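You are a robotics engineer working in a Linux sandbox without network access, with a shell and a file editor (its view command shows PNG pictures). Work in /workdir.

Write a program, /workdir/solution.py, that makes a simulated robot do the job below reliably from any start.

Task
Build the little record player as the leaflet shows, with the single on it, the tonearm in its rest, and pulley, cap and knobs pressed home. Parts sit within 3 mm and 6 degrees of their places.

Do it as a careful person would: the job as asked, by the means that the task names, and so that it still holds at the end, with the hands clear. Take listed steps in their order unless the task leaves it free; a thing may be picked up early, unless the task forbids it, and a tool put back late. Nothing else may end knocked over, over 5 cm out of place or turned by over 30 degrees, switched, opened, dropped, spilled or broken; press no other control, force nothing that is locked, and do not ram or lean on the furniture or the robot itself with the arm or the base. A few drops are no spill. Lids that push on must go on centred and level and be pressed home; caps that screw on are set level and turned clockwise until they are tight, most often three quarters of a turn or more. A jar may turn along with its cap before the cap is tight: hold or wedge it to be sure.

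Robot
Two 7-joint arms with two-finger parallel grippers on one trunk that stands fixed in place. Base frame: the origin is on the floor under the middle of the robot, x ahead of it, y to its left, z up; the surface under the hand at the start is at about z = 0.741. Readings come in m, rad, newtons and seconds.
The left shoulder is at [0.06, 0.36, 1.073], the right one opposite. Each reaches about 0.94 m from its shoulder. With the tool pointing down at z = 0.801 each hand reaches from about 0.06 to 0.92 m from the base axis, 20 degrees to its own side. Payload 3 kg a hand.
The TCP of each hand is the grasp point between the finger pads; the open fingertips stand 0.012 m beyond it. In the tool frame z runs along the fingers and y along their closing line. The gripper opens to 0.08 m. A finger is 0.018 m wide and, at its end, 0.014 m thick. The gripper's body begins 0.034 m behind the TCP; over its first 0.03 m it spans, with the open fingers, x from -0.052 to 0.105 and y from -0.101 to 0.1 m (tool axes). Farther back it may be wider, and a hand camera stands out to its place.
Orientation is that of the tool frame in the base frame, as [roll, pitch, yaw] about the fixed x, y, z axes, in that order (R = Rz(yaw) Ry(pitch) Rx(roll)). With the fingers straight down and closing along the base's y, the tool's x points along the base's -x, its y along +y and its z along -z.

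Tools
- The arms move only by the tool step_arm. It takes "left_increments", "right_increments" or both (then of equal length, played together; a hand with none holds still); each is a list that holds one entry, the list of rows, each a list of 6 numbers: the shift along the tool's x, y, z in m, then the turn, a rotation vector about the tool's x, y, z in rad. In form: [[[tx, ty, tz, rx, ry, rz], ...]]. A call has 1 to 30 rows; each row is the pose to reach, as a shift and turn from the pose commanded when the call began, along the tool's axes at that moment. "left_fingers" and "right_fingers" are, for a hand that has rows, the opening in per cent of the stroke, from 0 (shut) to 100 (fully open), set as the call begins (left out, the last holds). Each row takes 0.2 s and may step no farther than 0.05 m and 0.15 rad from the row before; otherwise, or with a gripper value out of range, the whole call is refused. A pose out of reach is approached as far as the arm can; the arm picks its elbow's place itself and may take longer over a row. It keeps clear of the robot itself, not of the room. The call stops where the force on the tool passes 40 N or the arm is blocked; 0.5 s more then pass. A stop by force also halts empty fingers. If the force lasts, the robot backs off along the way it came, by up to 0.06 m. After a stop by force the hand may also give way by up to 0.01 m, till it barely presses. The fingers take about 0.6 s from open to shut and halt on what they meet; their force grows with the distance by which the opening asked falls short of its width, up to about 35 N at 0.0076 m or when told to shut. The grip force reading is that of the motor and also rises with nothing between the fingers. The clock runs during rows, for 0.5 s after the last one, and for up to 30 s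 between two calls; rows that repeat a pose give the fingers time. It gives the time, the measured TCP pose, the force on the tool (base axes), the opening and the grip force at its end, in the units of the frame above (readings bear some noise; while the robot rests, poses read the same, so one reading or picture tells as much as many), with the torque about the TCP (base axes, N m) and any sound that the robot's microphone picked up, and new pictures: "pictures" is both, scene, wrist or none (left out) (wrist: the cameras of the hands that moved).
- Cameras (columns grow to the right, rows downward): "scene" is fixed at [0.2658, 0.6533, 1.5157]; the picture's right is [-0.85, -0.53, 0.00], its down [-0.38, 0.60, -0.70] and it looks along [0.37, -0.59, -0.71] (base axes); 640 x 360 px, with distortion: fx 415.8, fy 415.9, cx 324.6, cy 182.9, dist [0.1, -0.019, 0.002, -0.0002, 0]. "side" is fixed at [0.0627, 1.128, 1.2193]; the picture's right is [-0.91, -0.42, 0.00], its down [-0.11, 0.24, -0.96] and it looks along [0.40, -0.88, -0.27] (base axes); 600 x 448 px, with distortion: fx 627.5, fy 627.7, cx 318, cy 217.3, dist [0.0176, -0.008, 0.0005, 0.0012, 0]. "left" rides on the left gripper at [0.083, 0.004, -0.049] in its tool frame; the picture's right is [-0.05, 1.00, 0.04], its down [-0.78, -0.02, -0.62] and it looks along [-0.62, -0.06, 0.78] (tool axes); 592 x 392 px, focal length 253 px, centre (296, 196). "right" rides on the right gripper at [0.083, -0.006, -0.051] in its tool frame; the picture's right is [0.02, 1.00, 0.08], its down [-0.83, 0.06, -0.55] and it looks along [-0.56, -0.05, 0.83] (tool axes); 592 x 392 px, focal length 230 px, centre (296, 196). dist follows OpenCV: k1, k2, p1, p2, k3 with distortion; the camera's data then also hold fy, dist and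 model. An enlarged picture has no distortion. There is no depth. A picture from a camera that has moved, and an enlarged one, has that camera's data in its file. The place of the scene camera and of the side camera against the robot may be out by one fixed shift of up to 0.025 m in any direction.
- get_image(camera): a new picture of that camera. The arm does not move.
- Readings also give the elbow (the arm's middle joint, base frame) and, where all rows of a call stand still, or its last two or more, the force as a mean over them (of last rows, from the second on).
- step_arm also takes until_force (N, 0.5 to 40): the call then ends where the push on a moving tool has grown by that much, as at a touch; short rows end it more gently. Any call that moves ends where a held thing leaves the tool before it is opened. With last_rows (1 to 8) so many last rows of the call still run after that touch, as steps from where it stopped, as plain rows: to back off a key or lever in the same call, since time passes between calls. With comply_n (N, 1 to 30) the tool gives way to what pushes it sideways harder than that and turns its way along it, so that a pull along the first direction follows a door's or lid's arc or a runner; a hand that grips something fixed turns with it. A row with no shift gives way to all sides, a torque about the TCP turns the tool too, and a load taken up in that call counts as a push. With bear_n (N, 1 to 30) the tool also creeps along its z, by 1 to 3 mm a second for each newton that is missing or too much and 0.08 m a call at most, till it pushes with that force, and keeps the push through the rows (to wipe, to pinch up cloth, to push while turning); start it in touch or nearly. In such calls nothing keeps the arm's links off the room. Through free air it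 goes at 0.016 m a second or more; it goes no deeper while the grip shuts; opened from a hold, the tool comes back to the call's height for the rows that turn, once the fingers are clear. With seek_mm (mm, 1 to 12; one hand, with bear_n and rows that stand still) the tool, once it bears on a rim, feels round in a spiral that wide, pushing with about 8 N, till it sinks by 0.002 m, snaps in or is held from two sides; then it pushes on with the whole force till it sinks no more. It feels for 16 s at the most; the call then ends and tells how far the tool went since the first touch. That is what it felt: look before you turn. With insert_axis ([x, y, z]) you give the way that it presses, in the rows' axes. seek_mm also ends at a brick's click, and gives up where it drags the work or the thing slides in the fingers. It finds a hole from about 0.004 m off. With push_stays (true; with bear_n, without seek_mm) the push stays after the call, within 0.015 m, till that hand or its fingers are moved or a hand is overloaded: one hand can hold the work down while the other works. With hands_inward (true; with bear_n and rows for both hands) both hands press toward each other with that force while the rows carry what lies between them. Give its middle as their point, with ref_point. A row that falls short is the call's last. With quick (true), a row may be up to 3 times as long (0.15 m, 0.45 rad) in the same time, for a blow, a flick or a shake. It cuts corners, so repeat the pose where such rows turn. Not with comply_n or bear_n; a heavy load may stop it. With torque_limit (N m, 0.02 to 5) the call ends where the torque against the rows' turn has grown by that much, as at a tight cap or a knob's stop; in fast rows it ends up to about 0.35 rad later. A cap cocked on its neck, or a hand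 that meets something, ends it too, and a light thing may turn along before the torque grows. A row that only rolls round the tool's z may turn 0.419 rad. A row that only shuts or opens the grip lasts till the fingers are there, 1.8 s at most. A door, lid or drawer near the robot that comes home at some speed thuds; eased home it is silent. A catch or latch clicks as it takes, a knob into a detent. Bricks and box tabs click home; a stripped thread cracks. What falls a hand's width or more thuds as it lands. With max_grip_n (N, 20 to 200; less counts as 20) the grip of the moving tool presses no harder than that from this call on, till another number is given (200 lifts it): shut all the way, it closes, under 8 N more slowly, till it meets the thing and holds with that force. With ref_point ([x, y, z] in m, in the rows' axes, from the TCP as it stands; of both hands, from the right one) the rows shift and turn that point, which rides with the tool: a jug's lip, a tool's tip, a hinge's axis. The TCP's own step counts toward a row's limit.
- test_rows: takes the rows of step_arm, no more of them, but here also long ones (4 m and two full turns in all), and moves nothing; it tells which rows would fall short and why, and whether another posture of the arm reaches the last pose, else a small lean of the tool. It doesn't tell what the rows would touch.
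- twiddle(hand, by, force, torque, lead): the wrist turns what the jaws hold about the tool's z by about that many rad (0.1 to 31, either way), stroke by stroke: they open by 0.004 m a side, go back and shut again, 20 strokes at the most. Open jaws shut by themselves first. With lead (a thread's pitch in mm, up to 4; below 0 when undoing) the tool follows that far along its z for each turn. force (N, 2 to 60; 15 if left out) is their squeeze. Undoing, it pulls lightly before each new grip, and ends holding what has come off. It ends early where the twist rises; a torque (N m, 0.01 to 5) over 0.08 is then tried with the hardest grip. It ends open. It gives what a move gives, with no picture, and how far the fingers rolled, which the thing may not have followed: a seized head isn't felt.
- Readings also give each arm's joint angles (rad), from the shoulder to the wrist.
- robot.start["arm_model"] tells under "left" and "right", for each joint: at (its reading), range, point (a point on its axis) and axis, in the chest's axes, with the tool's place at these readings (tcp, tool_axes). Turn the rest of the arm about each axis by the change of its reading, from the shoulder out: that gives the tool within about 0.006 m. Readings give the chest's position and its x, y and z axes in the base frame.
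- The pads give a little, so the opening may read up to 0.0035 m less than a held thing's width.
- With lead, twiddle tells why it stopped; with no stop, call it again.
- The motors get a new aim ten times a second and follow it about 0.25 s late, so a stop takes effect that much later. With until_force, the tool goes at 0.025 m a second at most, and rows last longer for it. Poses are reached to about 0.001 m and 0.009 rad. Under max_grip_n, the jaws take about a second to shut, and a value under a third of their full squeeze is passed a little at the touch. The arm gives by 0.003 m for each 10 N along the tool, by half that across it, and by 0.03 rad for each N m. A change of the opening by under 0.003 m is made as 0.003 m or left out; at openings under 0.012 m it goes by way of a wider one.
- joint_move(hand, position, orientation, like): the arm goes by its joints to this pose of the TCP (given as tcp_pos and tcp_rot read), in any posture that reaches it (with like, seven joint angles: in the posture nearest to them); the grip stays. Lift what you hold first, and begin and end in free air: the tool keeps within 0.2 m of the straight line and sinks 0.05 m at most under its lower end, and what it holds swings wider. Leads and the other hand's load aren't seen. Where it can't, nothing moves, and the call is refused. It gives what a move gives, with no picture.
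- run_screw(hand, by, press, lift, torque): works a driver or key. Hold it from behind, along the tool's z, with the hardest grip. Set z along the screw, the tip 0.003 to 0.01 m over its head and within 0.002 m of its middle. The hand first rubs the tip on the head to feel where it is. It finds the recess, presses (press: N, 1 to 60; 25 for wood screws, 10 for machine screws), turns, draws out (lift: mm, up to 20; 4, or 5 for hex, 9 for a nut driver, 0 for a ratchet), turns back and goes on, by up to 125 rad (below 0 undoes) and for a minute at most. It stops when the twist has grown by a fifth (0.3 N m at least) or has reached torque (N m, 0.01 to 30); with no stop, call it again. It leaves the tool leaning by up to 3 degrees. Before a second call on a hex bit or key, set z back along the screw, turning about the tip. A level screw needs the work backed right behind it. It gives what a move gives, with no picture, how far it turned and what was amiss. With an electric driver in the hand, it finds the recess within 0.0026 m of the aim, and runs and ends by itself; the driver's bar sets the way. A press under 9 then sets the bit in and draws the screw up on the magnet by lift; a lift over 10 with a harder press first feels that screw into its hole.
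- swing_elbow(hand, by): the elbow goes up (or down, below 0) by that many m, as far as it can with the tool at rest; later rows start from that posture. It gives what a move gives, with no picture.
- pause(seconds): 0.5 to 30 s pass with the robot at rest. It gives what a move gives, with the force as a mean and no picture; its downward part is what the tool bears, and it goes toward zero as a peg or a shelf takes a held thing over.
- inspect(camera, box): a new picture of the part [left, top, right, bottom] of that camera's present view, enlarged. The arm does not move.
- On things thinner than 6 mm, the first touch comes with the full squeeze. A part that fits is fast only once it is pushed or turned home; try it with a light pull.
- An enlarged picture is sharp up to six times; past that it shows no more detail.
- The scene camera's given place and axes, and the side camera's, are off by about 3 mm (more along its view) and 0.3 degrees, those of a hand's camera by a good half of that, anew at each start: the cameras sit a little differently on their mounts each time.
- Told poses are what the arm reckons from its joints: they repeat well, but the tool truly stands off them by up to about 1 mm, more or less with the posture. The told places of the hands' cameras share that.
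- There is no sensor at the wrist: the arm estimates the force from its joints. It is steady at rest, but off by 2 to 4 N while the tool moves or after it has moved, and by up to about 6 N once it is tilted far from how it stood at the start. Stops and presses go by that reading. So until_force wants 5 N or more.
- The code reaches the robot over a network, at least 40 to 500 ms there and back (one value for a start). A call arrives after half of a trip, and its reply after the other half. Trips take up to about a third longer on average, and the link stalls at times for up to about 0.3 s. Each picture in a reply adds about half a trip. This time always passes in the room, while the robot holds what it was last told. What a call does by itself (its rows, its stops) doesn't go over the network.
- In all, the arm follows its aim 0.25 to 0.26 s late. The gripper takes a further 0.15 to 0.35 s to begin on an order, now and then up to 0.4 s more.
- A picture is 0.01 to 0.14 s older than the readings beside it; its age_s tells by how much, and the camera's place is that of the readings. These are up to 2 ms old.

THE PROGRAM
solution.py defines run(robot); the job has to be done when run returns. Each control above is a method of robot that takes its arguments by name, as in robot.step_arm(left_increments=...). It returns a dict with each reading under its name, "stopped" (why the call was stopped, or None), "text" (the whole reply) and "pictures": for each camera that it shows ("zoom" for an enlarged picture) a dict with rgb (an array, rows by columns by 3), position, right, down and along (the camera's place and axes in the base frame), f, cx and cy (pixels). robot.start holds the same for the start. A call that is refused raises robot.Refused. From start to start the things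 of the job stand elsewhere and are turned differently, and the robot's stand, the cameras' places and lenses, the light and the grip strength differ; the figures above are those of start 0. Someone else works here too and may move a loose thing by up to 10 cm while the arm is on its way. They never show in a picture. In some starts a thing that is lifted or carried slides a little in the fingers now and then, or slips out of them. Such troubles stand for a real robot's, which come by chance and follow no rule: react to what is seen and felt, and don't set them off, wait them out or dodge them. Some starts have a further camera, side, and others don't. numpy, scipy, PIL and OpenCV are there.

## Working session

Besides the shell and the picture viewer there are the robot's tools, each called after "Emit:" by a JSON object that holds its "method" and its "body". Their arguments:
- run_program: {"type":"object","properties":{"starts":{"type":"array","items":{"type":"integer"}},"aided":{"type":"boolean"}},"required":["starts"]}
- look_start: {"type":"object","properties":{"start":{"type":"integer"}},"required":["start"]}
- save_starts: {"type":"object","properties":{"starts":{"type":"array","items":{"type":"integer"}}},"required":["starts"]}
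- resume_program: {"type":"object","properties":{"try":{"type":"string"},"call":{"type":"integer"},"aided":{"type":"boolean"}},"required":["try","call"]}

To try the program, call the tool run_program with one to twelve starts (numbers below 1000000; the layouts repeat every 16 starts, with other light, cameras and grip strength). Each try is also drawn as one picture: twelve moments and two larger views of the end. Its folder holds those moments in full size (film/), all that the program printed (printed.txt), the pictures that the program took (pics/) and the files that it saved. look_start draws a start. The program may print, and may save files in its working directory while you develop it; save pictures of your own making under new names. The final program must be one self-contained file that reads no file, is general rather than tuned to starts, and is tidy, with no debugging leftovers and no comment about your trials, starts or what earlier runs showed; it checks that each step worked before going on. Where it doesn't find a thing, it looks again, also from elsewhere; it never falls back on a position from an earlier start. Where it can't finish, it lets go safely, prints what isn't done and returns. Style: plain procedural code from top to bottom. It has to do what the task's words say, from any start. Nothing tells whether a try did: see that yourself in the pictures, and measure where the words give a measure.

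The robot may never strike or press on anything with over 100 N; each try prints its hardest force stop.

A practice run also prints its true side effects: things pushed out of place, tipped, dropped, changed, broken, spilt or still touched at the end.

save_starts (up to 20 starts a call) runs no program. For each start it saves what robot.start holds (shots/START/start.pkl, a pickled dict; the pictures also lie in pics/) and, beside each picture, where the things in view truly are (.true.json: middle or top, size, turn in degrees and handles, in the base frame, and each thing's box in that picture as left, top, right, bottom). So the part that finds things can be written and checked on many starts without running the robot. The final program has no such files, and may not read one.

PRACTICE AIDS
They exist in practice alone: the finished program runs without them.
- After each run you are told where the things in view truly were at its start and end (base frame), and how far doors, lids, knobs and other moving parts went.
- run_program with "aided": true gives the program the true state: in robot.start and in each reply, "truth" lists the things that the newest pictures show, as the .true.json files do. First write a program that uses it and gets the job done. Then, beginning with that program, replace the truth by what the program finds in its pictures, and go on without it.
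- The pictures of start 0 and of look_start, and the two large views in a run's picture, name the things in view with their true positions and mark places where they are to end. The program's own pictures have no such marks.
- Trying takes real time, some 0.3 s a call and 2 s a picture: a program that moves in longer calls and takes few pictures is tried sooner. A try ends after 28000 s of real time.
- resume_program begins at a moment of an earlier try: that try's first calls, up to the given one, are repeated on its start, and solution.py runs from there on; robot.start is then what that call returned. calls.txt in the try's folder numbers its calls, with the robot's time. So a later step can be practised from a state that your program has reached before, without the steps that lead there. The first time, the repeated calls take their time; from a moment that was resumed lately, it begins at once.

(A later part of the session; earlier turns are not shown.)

```bash
cd /workdir && cat src/10_shapes.py src/20_map.py
```

```text
"""Builds the record player in the leaflet's order.

Every part is found by laying its outline over pictures from the hand cameras. It is then gripped,
measured again in the fingers, lowered onto its pin by feel and looked at in its seat.
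Outlines are in the kit's nominal millimetres; all else is in metres, with poses as 4 x 4 frames.
"""
import itertools

import cv2
import numpy as np
from scipy.optimize import least_squares
from scipy.spatial.transform import Rotation

UP = np.array([0.0, 0.0, 1.0])
SIDES = {'left': 1, 'right': -1}

# What has been measured so far in this run: readings, cameras, the kit's scale and where things are.
WORLD = {}


# ---------------------------------------------------------------- frames

def first(items):
    return items[0]


def unit(vector):
    return vector / (np.linalg.norm(vector, axis=-1, keepdims=True) + 1e-12)


def wrapped(angle):
    return (angle + np.pi) % (2 * np.pi) - np.pi


def circling(count, span=2 * np.pi):
    return np.arange(count) * span / count


def turn(vector):
    return cv2.Rodrigues(np.array(vector, float))[0]


def yawed(angle):
    return turn(UP * angle)


def frame(place=(0, 0, 0), axes=np.eye(3)):
    pose = np.eye(4)
    pose[:3, :3], pose[:3, 3] = axes, place
    return pose


def shifted(pose, by):
    return frame(pose[:3, 3] + by, pose[:3, :3])


def placed(pose, points):
    return np.asarray(points) @ pose[:3, :3].T + pose[:3, 3]


def relative(base, pose):
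    return np.linalg.solve(base, pose)


def apart(one, other):
    """Distance between two poses, seen from above."""
    return np.linalg.norm(one[:2, 3] - other[:2, 3])


def tilt(pose):
    return np.arccos(np.clip(pose[2, 2], -1, 1))


def heading(pose):
    return np.arctan2(-pose[0, 1], pose[1, 1])


def pointing(yaw, lean=0.0):
    """Tool axes with the fingers down; at yaw 0 the camera looks ahead, and a lean over 0 raises it."""
    return yawed(yaw) @ np.diag([-1.0, 1.0, -1.0]) @ turn([0, lean, 0])


# ---------------------------------------------------------------- the kit

def circle(radius, z, at=(0, 0)):
    return [('circle', (*at, z), radius)]


def lathe(outline, bore=(), at=(0, 0)):
    """A turned body from the (radius, height) points of its outside and of its bore."""
    items = []
    for sort, points in (('cone', outline), ('hole', bore)):
        items += [('circle', (*at, z), r) for r, z in points]
        items += [(sort, (*at, z0), (*at, z1), r0, r1) for (r0, z0), (r1, z1) in zip(points, points[1:]) if z1 > z0]
    return items


def pin(at, radius, height, tip, collar=None):
    foot = [(collar[0], 0), collar, (radius, collar[1])] if collar else [(radius, 0)]
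    return lathe(foot + [(radius, height - tip), (radius - tip, height)], at=at)


def polygon(points):
    return [('line', a, b) for a, b in zip(points, points[1:] + points[:1])]


def rectangle(x0, y0, x1, y1, z):
    return polygon([(x0, y0, z), (x1, y0, z), (x1, y1, z), (x0, y1, z)])


def prism(profile, y0, y1):
    near, far = ([(x, y, z) for x, z in profile] for y in (y0, y1))
    return polygon(near) + polygon(far) + [('line', a, b) for a, b in zip(near, far)]


def block(x0, y0, z0, x1, y1, z1):
    return [('box', (x0, y0, z0), (x1, y1, z1))] + prism([(x0, z0), (x1, z0), (x1, z1), (x0, z1)], y0, y1)


def repeated(items, count):
    return [(sort, *(yawed(angle) @ p for p in points)) for angle in circling(count) for sort, *points in items]


def along(a, b, gap):
    count = int(np.clip(round(np.linalg.norm(b - a) / gap), 1, 60))
    return a + np.outer((np.arange(count) + 0.5) / count, b - a), np.tile(unit(b - a), (count, 1))


def around(count):
    return np.c_[np.cos(circling(count)), np.sin(circling(count)), np.zeros(count)]


def shape(items, gap=1.5):
    """Edge points with their tangents, the solids that hide them, and convex lumps for the height map."""
    strokes, solids, lumps = [], [], []
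    for sort, *data in items:
        data = [np.asarray(d, float) for d in data]
        if sort == 'circle':
            ring = around(int(np.clip(6.3 * data[1] / gap, 8, 120)))
            strokes.append((data[0] + data[1] * ring, np.cross(UP, ring)))
        if sort == 'line':
            strokes.append(along(*data, gap))
        if sort in ('cone', 'hole', 'box'):
            solids.append((sort, *data))
        if sort == 'cone':
            ring = around(16) if data[0][2] != data[1][2] else around(16)[:, [0, 2, 1]]
            lumps.append(np.vstack([data[0] + data[2] * ring, data[1] + data[3] * ring]))
        if sort == 'box':
            lumps.append(np.array(list(itertools.product(*zip(*data)))))
        if sort == 'lump':
            lumps.append(np.array(data))
    points, tangents = map(np.vstack, zip(*strokes))
    return {'points': points, 'tangents': tangents, 'solids': solids, 'lumps': lumps, 'gap': gap}


def leaflet(half):
    """A page that leans back from the middle of its foot, with steps under it for the height map."""
    return shape(polygon([(-half, 120, 165), (-half, 0, 0), (half, 0, 0), (half, 120, 165)])[:3]
                 + [('lump', *itertools.product((-half - 12, half + 12), (10 * k - 10, 230), [14 * k + 14])) for k in range(22)], 4)


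LEAFLETS = {f'leaflet {half}': leaflet(half) for half in range(190, 260, 6)}

# The board carries the stands of the tonearm and the single.
SHAPES = {
    **LEAFLETS,
    'board': shape(rectangle(-410, -165, 410, 165, 0) + rectangle(-406, -161, 406, 161, 0)
                   + [('box', (-410, -165, -10), (410, 165, 0)), ('box', (-61, -134, 0), (-53, -106, 17))]
                   + pin((35, -120), 2.5, 21, 0.5, (9.5, 13)) + pin((290, 55), 18, 42, 2, (30, 35)), 6),
    'plinth': shape(rectangle(-140, -105, 140, 105, 0) + [('box', (-145, -110, -46), (145, 110, 0))]
                    + circle(25, 0, (-40, 0)) + pin((-40, 0), 3.5, 39.6, 1.9) + pin((105.4, 65.5), 3, 53, 1.2)
                    + pin((31.6, 71.8), 2.5, 21, 1, (6, 8)) + pin((54.7, 75), 2, 14, 0.9, (4.7, 3))
                    + pin((52.3, -86), 3, 12.8, 1.2, (5.8, 2.2)) + pin((-120, -86), 3, 12.8, 1.2, (5.8, 2.2))
                    + block(93.1, -34.2, 0, 117.6, -15.5, 7.2) + rectangle(95.9, -31.3, 114.8, -18.3, 7.2)),
    'ring': shape(lathe([(12, -3.6), (12, 3.5), (11.6, 4)], [(3.85, -3.2), (3.85, 3), (4.85, 4)])),
    'pulley': shape(lathe([(6.45, -9.5), (7.05, -8.9), (7.05, 8.9), (6.45, 9.5)], [(3.1, -9.5), (2.1, -8.5), (2.1, 2.5)])
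                    + circle(7, 2.5)),
    'idler': shape(lathe([(15, -4.6), (15, 4.4), (14.6, 5)], [(2.85, -5), (2.85, 3.8), (4.05, 5)]) + circle(10.5, 5.1)),
    'platter': shape(circle(84.6, 8) + circle(83.3, 8) + circle(76.9, 8) + circle(75.4, 8)
                     + lathe([(15.7, -8), (15.7, 8)], [(3.9, -8), (3.9, 8)])
                     + repeated(rectangle(15, -6, 75, 6, -2)[::2], 3)
                     + repeated([('lump', (15, -6, -2), (75, -6, -2), (75, 6, -2), (15, 6, -2))], 3)
                     + repeated([('lump', (75, -10, 8), (85, -11, -8), (85, 11, -8), (75, 10, 8))], 24), 3),
    'adaptor': shape(lathe([(18.7, -6.5), (18.7, 2.5), (15.5, 6.5)], [(3.85, -6.5), (3.85, 6.5)])),
    'single': shape(lathe([(87.4, -1), (87.4, 1)], [(19.15, -1), (19.15, 1)]) + circle(45.1, 1.1), 3),
    'rest': shape(prism([(-9, -20), (9, -20), (9, 20), (6.8, 20), (4, 16), (4, 13), (-4, 13), (-4, 16), (-6.8, 20),
                         (-9, 20)], -6, 6)
                  + [('box', (-9, -6, -20), (9, 6, 13))]
                  + [('box', (x0, -6, 13), (x1, 6, z)) for x0, x1, z in
                     ((-9, -4, 16), (-9, -5.4, 18), (-9, -6.8, 20), (4, 9, 16), (5.4, 9, 18), (6.8, 9, 20))]),
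    'pillar': shape(lathe([(10.55, -15), (11, -14.5), (11, 14.5), (10.55, 15)],
                          [(4.35, -15), (3.35, -14), (3.35, 14), (4.35, 15)])),
    'tonearm': shape(lathe([(9.85, -6.8), (9.85, 6.8)], [(3.3, -6.8), (3.3, 6.8)])
                     + lathe([(9.55, -3.2), (9.55, 3.2), (2.5, 3.2), (2.5, 14), (1.5, 15.1)], at=(0, 33))
                     + [('cone', (0, -127, 0), (0, -9.5, 0), 3.3, 3.3), ('cone', (0, 9.5, 0), (0, 24, 0), 3.3, 3.3)]
                     + block(-7.5, -155, -0.4, 7.5, -126.8, 3) + rectangle(7.5, -146.3, 19.5, -142.5, 3.2)[:3]
                     + [('box', (-5, -153, -9), (5, -133.5, -0.4))] + rectangle(-5, -153, 5, -133.5, -9)),
    'cap': shape(lathe([(8, -7.7), (8, 4.9), (5, 8)], [(4.2, -7.7), (3.1, -6.8), (3.1, 2)]) + circle(8, 3)),
    'weight': shape(lathe([(8.6, -7), (9.05, -6.5), (9.05, 6.5), (8.6, 7)], [(3.8, -7), (2.8, -6), (2.8, 6), (3.8, 7)])),
    'knob': shape(lathe([(10.9, -8), (10.9, 7), (10, 8)], [(4.2, -8), (3.1, -7), (3.1, 3)]) + circle(7.8, 8.25)),
}

# Per part: width between the fingers, low and high end of the band to grip, its foot, and the top of what it goes on.
SIZES = {
    'ring': (24, -4, 4, -4, 39.6), 'pulley': (14, -9.5, 9.5, -9.5, 14), 'idler': (30, -5, 5, -5, 21),
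    'platter': (31.4, -1.5, 8, -8, 39.6), 'adaptor': (37.4, -6.5, 2.5, -6.5, 39.6), 'single': (69, -1, 1, -1, 39.6),
    'rest': (12, -20, 13, -20, 8), 'pillar': (22, -15, 15, -15, 53), 'tonearm': (19.5, -6.8, 6.8, -6.8, 53),
    'cap': (16, -8, 5, -8, 53), 'weight': (18, -7, 7, -7, 52), 'knob': (22, -8, 7, -8, 12.8),
    'rod': (6.6, -9, 0, -3.3, 53), 'hub': (17.5, -7, 7, -7, 53), 'stud': (5, 6.5, 14, -3.2, 53),
}

# The leaflet's order, with each part's middle in the plinth's frame.
STEPS = [('ring', (-40, 0, 4)), ('pulley', (54.7, 75, 12.8)), ('idler', (31.6, 71.8, 13.5)), ('platter', (-40, 0, 16)),
         ('adaptor', (-40, 0, 30.5)), ('single', (-40, 0, 25)), ('rest', (105.4, -24.8, 20)), ('pillar', (105.4, 65.5, 15)),
         ('tonearm', (105.4, 65.5, 37)), ('cap', (105.4, 65.5, 52.3)), ('weight', (105.4, 98.7, 46.5)),
         ('knob', (-120, -86, 10.2)), ('knob', (52.3, -86, 10.2))]
PRESSED = ('pulley', 'cap', 'knob')
EITHER_WAY_UP = ('ring', 'pillar', 'weight')

# Small parts' colours against the grey felt: ranges of log brightness, log red to green and log green to blue.
COLOURS = {
    'ring': [(0.1, 1.5), (-0.2, 0.2), (-0.2, 0.2)], 'pulley': [(-0.3, 1.1), (-0.1, 0.45), (0.2, 2.0)],
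    'idler': [(-1.5, 0.2), (-0.2, 0.2), (-0.2, 0.2)], 'adaptor': [(0.1, 1.3), (-0.05, 0.5), (0.45, 5.0)],
    'rest': [(-0.7, 0.9), (0.55, 5.0), (-0.4, 5.0)], 'pillar': [(-2.0, -0.25), (-0.5, 0.25), (-0.2, 0.3)],
    'cap': [(-0.6, 0.7), (-0.4, 0.25), (-0.2, 0.2)], 'weight': [(-0.3, 1.2), (-0.1, 0.5), (0.15, 2.0)],
    'knob': [(-0.1, 1.3), (-0.15, 0.3), (0.0, 1.1)],
}


# ---------------------------------------------------------------- height map

MAP_CORNER, MAP_CELL, MAP_SIZE = np.array([0.0, -0.9]), 0.0015, (800, 1200)


def cells(points):
    index = np.rint((points[..., :2] - MAP_CORNER) / MAP_CELL).astype(np.int32)
    return np.clip(index, 0, np.array(MAP_SIZE, np.int32) - 1)


def height_at(heights, points):
    index = cells(points)
    return heights[index[..., 0], index[..., 1]]


def lumps(kind, pose):
    return [placed(pose, WORLD['scale'] * lump) for lump in SHAPES[kind]['lumps']]


def height_map(*left_out):
    """The top of whatever is known to stand at each spot of the table."""
    heights = np.full(MAP_SIZE, WORLD['table'], np.float32)
    standing = [thing for thing in WORLD['things'] if all(thing is not other for other in left_out)]
    for lump in sorted((lump for t in standing for lump in lumps(t['kind'], t['pose'])), key=lambda p: p[:, 2].max()):
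        cv2.fillConvexPoly(heights, cv2.convexHull(cells(lump)[:, ::-1].copy()), float(lump[:, 2].max()))
    return heights


def widened(heights, margin):
    size = 2 * round(margin / MAP_CELL) + 1
    return cv2.dilate(heights, cv2.getStructuringElement(cv2.MORPH_ELLIPSE, (size, size)))


def sunk(heights, points):
    """How far the deepest of these points lies under the map; below 0 they are all clear of it."""
    return (height_at(heights, points) - points[..., 2]).max()


def the(kind):
    return next(thing for thing in WORLD['things'] if thing['kind'] == kind)


def extent(thing):
    return placed(thing['pose'], WORLD['scale'] * SHAPES[thing['kind']]['points'])
```

```bash
cd /workdir && cat src/30_vision.py src/40_arms.py
```

```text
# ---------------------------------------------------------------- outlines in pictures

RAY_STEPS = np.array([0.4, 0.9, 1.6, 2.6, 4, 6, 8.5, 11.5, 15, 19, 24, 30, 38, 48, 60])


def within(solids, points):
    solid, hollow = np.zeros((2,) + points.shape[:-1], bool)
    for sort, a, b, *radii in solids:
        if sort == 'box':
            solid |= ((points > a + 0.06) & (points < b - 0.06)).all(-1)
            continue
        length = np.linalg.norm(b - a)
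        height = (points - a) @ ((b - a) / length)
        out = np.sqrt(np.maximum(((points - a) ** 2).sum(-1) - height ** 2, 0))
        out -= radii[0] + (radii[1] - radii[0]) * height / length
        if sort == 'cone':
            solid |= (height > 0) & (height < length) & (out < -0.06)
        else:
            hollow |= (height > -0.01) & (height < length + 0.01) & (out < 0.06)
    return solid & ~hollow


def outline(kind, pose, eye):
    """Edge and silhouette points of a thing that it does not hide itself, with their tangents, in its own frame."""
    model = SHAPES[kind]
    eye = (eye - pose[:3, 3]) @ pose[:3, :3] / WORLD['scale']
    strokes = [(model['points'], model['tangents'])]
    for sort, a, b, *radii in model['solids']:
        length = np.linalg.norm(b - a)
        if sort != 'cone' or length < 1.4:
            continue
        axis = (b - a) / length
        height = (eye - a) @ axis
        out = eye - a - height * axis
        cosine = (radii[0] + (radii[1] - radii[0]) * height / length) / (np.linalg.norm(out) + 1e-9)
        if abs(cosine) < 0.9:
            for way in (turn(axis * side * np.arccos(cosine)) @ unit(out) for side in (-1, 1)):
                strokes.append(along(a + radii[0] * way, b + radii[1] * way, model['gap']))
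    points, tangents = map(np.vstack, zip(*strokes))
    rays = unit(eye - points)
    seen = ~within(model['solids'], points[:, None] + rays[:, None] * RAY_STEPS[:, None]).any(1)
    seen &= np.abs((rays * tangents).sum(1)) < 0.97
    return WORLD['scale'] * points[seen], tangents[seen]


def project(view, points):
    local = (points - view['pose'][:3, 3]) @ view['pose'][:3, :3]
    return view['centre'] + view['f'] * local[..., :2] / np.maximum(local[..., 2:], 0.005)


def sample(image, spots):
    rows = spots.reshape(-1, spots.shape[-2], 2).astype(np.float32)
    values = cv2.remap(image, rows, None, cv2.INTER_LINEAR, borderMode=cv2.BORDER_REPLICATE)
    return values.reshape(spots.shape[:-1] + image.shape[2:])


def blurred(view, sigma):
    """The picture with its dark tones spread, so that edges in shadow count as well."""
    sigma = round(float(sigma), 1)
    if sigma not in view['blurs']:
        view['blurs'][sigma] = cv2.GaussianBlur(20 * cv2.sqrt(view['rgb'] + np.float32(12)), (0, 0), sigma)
    return view['blurs'][sigma]


def hidden(eye, points, heights):
    rays, blocked = unit(eye - points), False
    for step in RAY_STEPS[4:] / 1000:
        ahead = points + step * rays
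        blocked = blocked | (height_at(heights, ahead) > ahead[..., 2] + 0.001)
    return blocked


def in_sight(view, points, heights):
    """Which points are in the picture, and neither behind the fingers nor behind a thing of the height map."""
    seen = sample(view['open'], project(view, points)) > 250
    return seen if heights is None else seen & ~hidden(view['pose'][:3, 3], points, heights)


def drawn(view, kind, pose, heights):
    """A thing's visible outline: the points in its frame, and their spots and normals in the picture."""
    points, tangents = outline(kind, pose, view['pose'][:3, 3])
    seen = in_sight(view, placed(pose, points), heights)
    spots = project(view, placed(pose, points[seen]))
    ways = unit(project(view, placed(pose, points[seen] + 1e-4 * tangents[seen])) - spots)
    return points[seen], spots, ways[:, ::-1] * [-1, 1], seen.mean()


def edge_field(image):
    """Each pixel's edge direction as a doubled angle, with a length from 0 (plain) to 1 (a clear edge)."""
    dx, dy = (cv2.Scharr(image, cv2.CV_32F, *order, scale=1 / 32) for order in ((1, 0), (0, 1)))
    xx, xy, yy = (np.einsum('ijk,ijk->ij', a, b) for a, b in ((dx, dx), (dx, dy), (dy, dy)))
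    grain = np.float32(2 + 4 * np.percentile((xx + yy)[::4, ::4], 40))
    return np.dstack([xx - yy, 2 * xy]) / (0.85 * (xx + yy) + 0.3 * cv2.GaussianBlur(xx + yy, (0, 0), 2.5) + grain)[..., None]


def agreement(kind, pose, views, heights=None):
    """How well the pictures show this outline, from about 0 (by chance) to 1; edges of all directions count alike."""
    total, weight = 0.0, 0.0
    for view in views:
        _, spots, normals, share = drawn(view, kind, pose, heights)
        if len(spots) > 3:
            doubled = np.c_[normals[:, 0] ** 2 - normals[:, 1] ** 2, 2 * normals[:, 0] * normals[:, 1]]
            support = (sample(view['edges'], spots) * doubled).sum(1)
            total += share * np.average(support, weights=1.1 - doubled @ doubled.mean(0))
            weight += share
    return total / max(weight, 0.03 if kind in ('board', 'plinth') else 0.2 * len(views))


def nearest_edges(view, spots, normals, width):
    """For each spot, the clearest edge within width pixels along its normal, and how clear that is."""
    step = max(0.5, width / 12)
    sigma = max(0.8, 1.2 * step)
    offsets = np.arange(-np.ceil(width / step) - 2, np.ceil(width / step) + 2.1) * step
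    beside = np.array([-1.8, 0, 1.8])[:, None, None] * sigma * (normals[:, ::-1] * [1, -1])[:, None, None]
    profile = sample(blurred(view, sigma), spots[:, None, None] + offsets[:, None] * normals[:, None, None] + beside)
    profile = profile.mean(1)
    slope = np.linalg.norm(profile[:, 2:] - profile[:, :-2], axis=2) / (2 * step) * np.hypot(sigma, 0.7)
    before, here, after = slope[:, :-2], slope[:, 1:-1], slope[:, 2:]
    clear = here ** 2 / (here ** 2 + 25) * np.sqrt(here / (here.max(1, keepdims=True) + 1e-6))
    clear *= (here >= before) & (here > after)
    best = np.arange(len(spots)), (clear * np.exp(-1.5 * (offsets[2:-2] / width) ** 2)).argmax(1)
    fraction = np.clip(0.5 * (after - before)[best] / np.maximum((2 * here - before - after)[best], 1e-6), -1, 1)
    return spots + (offsets[2:-2][best[1]] + step * fraction)[:, None] * normals, clear[best]


def fit(kind, pose, views, reach, play, heights=None):
    """Moves an outline onto the pictures' edges from up to reach away.

    play tells how far the pose may be off: three shifts and three turns, in the base's axes.
    """
    change, stiffness = np.zeros(6), np.diag(np.maximum(play, 1e-6) ** -2.0)
    fitted = pose
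    for span in np.geomspace(reach, 0.0006, 4 + int(reach > 0.0025) + 2 * int(reach > 0.006)):
        slopes, errors, weights = [], [], []
        for view in views:
            points, spots, normals, _ = drawn(view, kind, fitted, heights)
            if len(points) < 4:
                continue
            points = placed(fitted, points)
            width = max(span * view['f'] / np.median((points - view['pose'][:3, 3]) @ view['pose'][:3, 2]), 2.0)
            found, clear = nearest_edges(view, spots, normals, width)
            motions = list(np.eye(3)) + [np.cross(axis, points - fitted[:3, 3]) for axis in np.eye(3)]
            moved = np.stack([project(view, points + 1e-6 * motion) - spots for motion in motions], 1) / 1e-6
            slopes.append((moved * normals[:, None]).sum(2) / (0.3 * width))
            errors.append(((spots - found) * normals).sum(1) / (0.3 * width))
            weights.append(0.2 * clear)
        if not slopes:
            break
        slopes, errors, weights, step = np.vstack(slopes), np.concatenate(errors), np.concatenate(weights), np.zeros(6)
        for power in (1, 1, 2, 2, 2, 2):
            trust = weights / (1 + (errors + slopes @ step) ** 2) ** power
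            step = -np.linalg.solve(slopes.T * trust @ slopes + stiffness, slopes.T @ (trust * errors) + stiffness @ change)
        change += step
        fitted = frame(pose[:3, 3] + change[:3], turn(change[3:]) @ pose[:3, :3])
    return fitted


def best_fit(kind, poses, views, reach, play, heights=None):
    """The best of the fits from several poses, as (agreement, pose)."""
    poses = [fit(kind, pose, views, reach, play, heights) for pose in poses]
    return max(((agreement(kind, pose, views, heights), pose) for pose in poses), key=first)


def sweep(view, guesses, half, cell, heights=None):
    """Slides outlines, given as (kind, pose) over one spot, up to half to each side of it.

    Returns for each a map of its agreement by shift in x and y, and a map of the share of it that is in sight.
    """
    eye, centre = view['pose'][:3, 3], guesses[0][1][:3, 3]
    stencils = []
    for kind, pose in guesses:
        points, tangents = outline(kind, pose, eye)
        ends = placed(pose, np.stack([points, points + 1e-4 * tangents])) - eye
        ends = ((eye + ends * (centre[2] - eye[2]) / ends[..., 2:] - centre) / cell)[..., :2]
        stencils.append((np.rint(ends[0]).astype(int), unit(ends[1] - ends[0])))
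    margin = max(np.abs(spots).max() for spots, _ in stencils)
    steps = cell * np.arange(-round(half / cell) - margin, round(half / cell) + margin + 1)
    grid = centre + np.dstack(np.meshgrid(steps, steps, [0.0], indexing='ij'))
    sigma = max(0.7, 0.8 * cell * view['f'] / np.linalg.norm(centre - eye))
    seen = in_sight(view, grid, heights).astype(np.float32)
    field = edge_field(sample(blurred(view, sigma), project(view, grid))) * seen[..., None]
    maps = []
    for spots, ways in stencils:
        stencil = np.zeros((2 * margin + 1, 2 * margin + 1, 3), np.float32)
        values = np.c_[ways[:, 0] ** 2 - ways[:, 1] ** 2, -2 * ways[:, 0] * ways[:, 1], np.ones(len(ways))]
        np.add.at(stencil, tuple((spots + margin).T), values / len(ways))
        maps.append((cv2.matchTemplate(field, stencil[..., :2].copy(), cv2.TM_CCORR),
                     cv2.matchTemplate(seen, stencil[..., 2].copy(), cv2.TM_CCORR)))
    return np.array(maps).swapaxes(0, 1)


# ---------------------------------------------------------------- arms

def lattice(xs, ys, zs):
    return np.array(list(itertools.product(xs, ys, zs)), float)


# Sections of a finger in the tool's frame (mm): z, half width, and inner and outer face from the pad's face.
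FINGER = np.array([(-35, 10.5, 10, 26), (-24, 10.5, 10, 26), (-7.5, 9, 8, 14.5), (-6.5, 9, 0, 14.5), (8, 9, 0, 14.5),
                   (12, 6, 0, 14.5)])

# The rest of the hand, a little enlarged: its body, the box behind it, the camera and the wrist.
HAND = np.vstack([lattice(range(-21, 22, 7), range(-105, 106, 7), [-31]), lattice([-33, 33], range(-105, 106, 7), [-50]),
                  lattice(range(-55, -26, 7), range(-21, 22, 7), [-40]), lattice([78, 85, 92], range(-35, 36, 7), [-41]),
                  lattice([108], range(-35, 36, 7), [-62]), 130 * around(36) - 165 * UP,
                  150 * around(36) - 205 * UP]) / 1000


def finger_points(width, levels, across):
    sections = np.stack([np.interp(levels, FINGER[:, 0], column) for column in FINGER.T], 1)
    one = np.vstack([lattice(np.linspace(-half, half, across), 500 * width + np.linspace(inner, outer, across), [z])
                     for z, half, inner, outer in sections]) / 1000
    return one, one * [1, -1, 1]


def hand_points(width):
    return np.vstack([*finger_points(width, [12, 10, 8, 3, -2, -7, -12, -18, -24], 4), HAND])


def tool(hand):
    now = WORLD['now']
    return frame(now[f'{hand}_tcp_pos'], Rotation.from_euler('xyz', now[f'{hand}_tcp_rot']).as_matrix())


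def opening(hand):
    return WORLD['now'][f'{hand}_gripper_width']


def empty(hand):
    return opening(hand) < 0.002


def overloaded():
    return 'passed its limit' in WORLD['now']['text']


def difference(start, end):
    """The shift and turn from one pose to another, along the first one's axes."""
    change = relative(start, end)
    return np.r_[change[:3, 3], Rotation.from_matrix(change[:3, :3]).as_rotvec()]


def near(one, other, shift, angle):
    change = difference(one, other)
    return np.linalg.norm(change[:3]) < shift and np.linalg.norm(change[3:]) < angle


def blend(start, end, share):
    change = share * difference(start, end)
    return start @ frame(change[:3], turn(change[3:]))


def bearing(hand, place):
    return np.arctan2(*(place - WORLD['shoulder'][hand])[1::-1])


def stretch(hand, pose):
    """The way from an arm's shoulder to its wrist at a tool pose."""
    arm = pose[:3, 3] - 0.207 * pose[:3, 2] - WORLD['shoulder'][hand]
    return arm - 0.088 * pose[:3, :3] @ unit(arm @ pose[:3, :3] * [1, 1, 0])


def spare_reach(hand, pose):
    """How far a tool pose is from the ends of the arm's stretch and of the wrist's bend and roll."""
    wrist = stretch(hand, pose)
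    x, y, _ = (pose[:3, 3] - WORLD['shoulder'][hand]) @ pose[:3, :3]
    span, outward = np.linalg.norm(wrist), unit(wrist * [1, 1, 0])
    forearm = np.arccos(np.clip((span ** 2 + 0.0476) / (0.786 * span), -1, 1)) + 0.21 - np.arcsin(wrist[2] / span)
    bend = np.arctan2(-pose[2, 2], pose[:3, 2] @ outward) - forearm
    sideways = abs(np.cross(outward, pose[:3, 2])[2])
    roll = abs(wrapped(np.arctan2(-y, -x) + SIDES[hand] * np.pi / 4)) + np.arctan2(sideways, 0.6 + max(bend, 0))
    return min(0.719 - span, span - 0.22, 0.1 * (2.8 - roll), 0.1 * (bend + 0.45))


def drawn_in(hand, pose):
    """A tool pose, moved toward the shoulder as far as the arm needs to reach it."""
    wrist = stretch(hand, pose)
    return shifted(pose, -unit(wrist * [1, 1, 0]) * max(np.linalg.norm(wrist) - 0.712, 0))


def strain(hand, *poses):
    """A cost that is 0 well within reach and prohibitive beyond it, or where this hand has fallen short before."""
    spare = min(spare_reach(hand, pose) for pose in poses)
    missed = any(who == hand and apart(pose, miss) < 0.04 and near(pose, miss, 0.08, 0.3)
                 for who, miss in WORLD['misses'] for pose in poses)
    return 100 * (spare < 0.003 or missed) + 40 * max(0.04 - spare, 0)


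def aim(hand):
    """The pose that a hand was last told to take; its joints stick a little short of it."""
    return WORLD['aim'][hand]


def follow(robot, paths, step=0.04, width=None, **options):
    """Takes hands along paths of equally many poses; tells whether they got to the end unhindered."""
    rows = {hand: [aim(hand)] for hand in paths}
    for poses in zip(*paths.values()):
        changes = np.array([difference(row[-1], pose) for row, pose in zip(rows.values(), poses)])
        count = 1 + int((np.linalg.norm(changes.reshape(-1, 2, 3), axis=2) / [step, 0.125]).max())
        for row, pose in zip(rows.values(), poses):
            row += [blend(row[-1], pose, (k + 1) / count) for k in range(count)]
    for done in range(1, min(map(len, rows.values())), 28):
        part = {hand: row[done:done + 28] for hand, row in rows.items()}
        for hand, poses in part.items():
            options[f'{hand}_increments'] = [[difference(aim(hand), pose).round(6).tolist() for pose in poses]]
            if width is not None:
                options[f'{hand}_fingers'] = float(min(width / 0.0008, 100))
        WORLD['now'] = robot.step_arm(**options)
        WORLD['snapped'] |= 'heard: snap' in WORLD['now']['text']
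        dev_reply(part)  #D
        free = not WORLD['now']['stopped'] and all(near(tool(hand), part[hand][-1], 0.008, 0.022) for hand in paths)
        for hand, poses in part.items():
            WORLD['calm'][hand] = WORLD['calm'][hand] + 1 if free and 'bear_n' not in options else 0
            WORLD['aim'][hand] = blend(poses[-1], tool(hand), np.clip(1 / (WORLD['calm'][hand] + 0.5), 0.15, 1))
        if 'left the tool' in WORLD['now']['text']:
            WORLD['now'] = robot.pause(seconds=2)
        if not free:
            return False
    return True


def set_fingers(robot, hand, width):
    follow(robot, {hand: [aim(hand)] * 2}, width=width, max_grip_n=30)


def parked(hand):
    place = WORLD['shoulder'][hand] + yawed(0.5 * SIDES[hand]) @ [0.42, 0, 0.02]
    return frame(place, pointing(0.5 * SIDES[hand]))


def route(hand, goal):
    """A way round the shoulder, as low as the things on the table allow, that keeps the wrist within its roll."""
    start, shoulder, held = aim(hand), WORLD['shoulder'][hand], WORLD['held']
    ends, leans = [], []
    for pose in (start, goal):
        middle = bearing(hand, pose[:3, 3]) - SIDES[hand] * np.pi / 4
        yaw = middle + wrapped(heading(pose) - middle)
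        ends.append((np.linalg.norm(pose[:2, 3] - shoulder[:2]), bearing(hand, pose[:3, 3]), pose[2, 3], yaw))
        leans.append(frame(axes=yawed(-yaw) @ pose[:3, :3]))
    count = 4 + 3 * int(max(apart(start, goal) / 0.03, abs(ends[1][3] - ends[0][3]) / 0.11))
    poses = [frame(shoulder + yawed(angle) @ [out, 0, z - shoulder[2]], yawed(yaw)) @ blend(*leans, k / (count - 1))
             for k, (out, angle, z, yaw) in enumerate(np.linspace(*ends, count))]
    poses = [drawn_in(hand, pose) for pose in poses]
    points = [hand_points(opening(hand))] + (lumps(held['kind'], held['grip']) if held else [])
    heights = np.maximum(widened(height_map(held), 0.015), WORLD['table'] + 0.04)
    lifts = np.array([max(sunk(heights, placed(pose, np.vstack(points))) + 0.014, 0) for pose in poses])
    ramps = 0.012 * np.maximum(np.abs(np.subtract.outer(range(count), range(count))) - 3, 0)
    return [shifted(pose, UP * lift) for pose, lift in zip(poses, (lifts - ramps).max(1))][::3] + [goal]


def tangled(hand):
    """Whether an arm's elbow has wandered far round, where its joints run out of room."""
    angles = WORLD['now'][f'{hand}_joint angles']
    return max(abs(angles[0]) - 0.7, abs(angles[2])) > 1.1


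def untangle(robot, hand):
    """Parks an arm in the posture that it began in."""
    log('UNTANGLE', hand, WORLD['now'][hand + '_joint angles'])  #D
    goal = parked(hand)
    follow(robot, {hand: [shifted(aim(hand), max((goal - aim(hand))[2, 3], 0) * UP)]})
    follow(robot, {hand: route(hand, goal)})
    if tool(hand)[2, 3] < goal[2, 3] - 0.08:
        return
    try:
        WORLD['now'] = robot.joint_move(hand=hand, position=goal[:3, 3].tolist(),
                                        orientation=Rotation.from_matrix(goal[:3, :3]).as_euler('xyz').tolist(),
                                        like=[float(angle) for angle in robot.start[f'{hand}_joint angles']])
    except robot.Refused:
        log('REFUSED')  #D
        return
    log('untangled', WORLD['now'][hand + '_joint angles'], tool(hand))  #D
    WORLD['aim'][hand] = tool(hand)


def travel(robot, hand, goal, alone=True):
    """Takes a hand to a pose in free air, with the other one out of its way; tells whether it got there."""
    for other in SIDES:
        if alone and other != hand and not near(tool(other), parked(other), 0.05, 3.2):
            travel(robot, other, parked(other), False)
    for again in (False, True):
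        if again or tangled(hand):
            untangle(robot, hand)
        if follow(robot, {hand: route(hand, goal)}) and near(tool(hand), goal, 0.005, 0.022):
            return True
        if WORLD['held'] and empty(hand):
            return False
        if overloaded():
            break
        log('MISS', hand, 'goal', goal, 'at', tool(hand), 'spare', spare_reach(hand, goal), WORLD['now'][hand + '_joint angles'])  #D
    WORLD['misses'].append((hand, goal))
    return False
```

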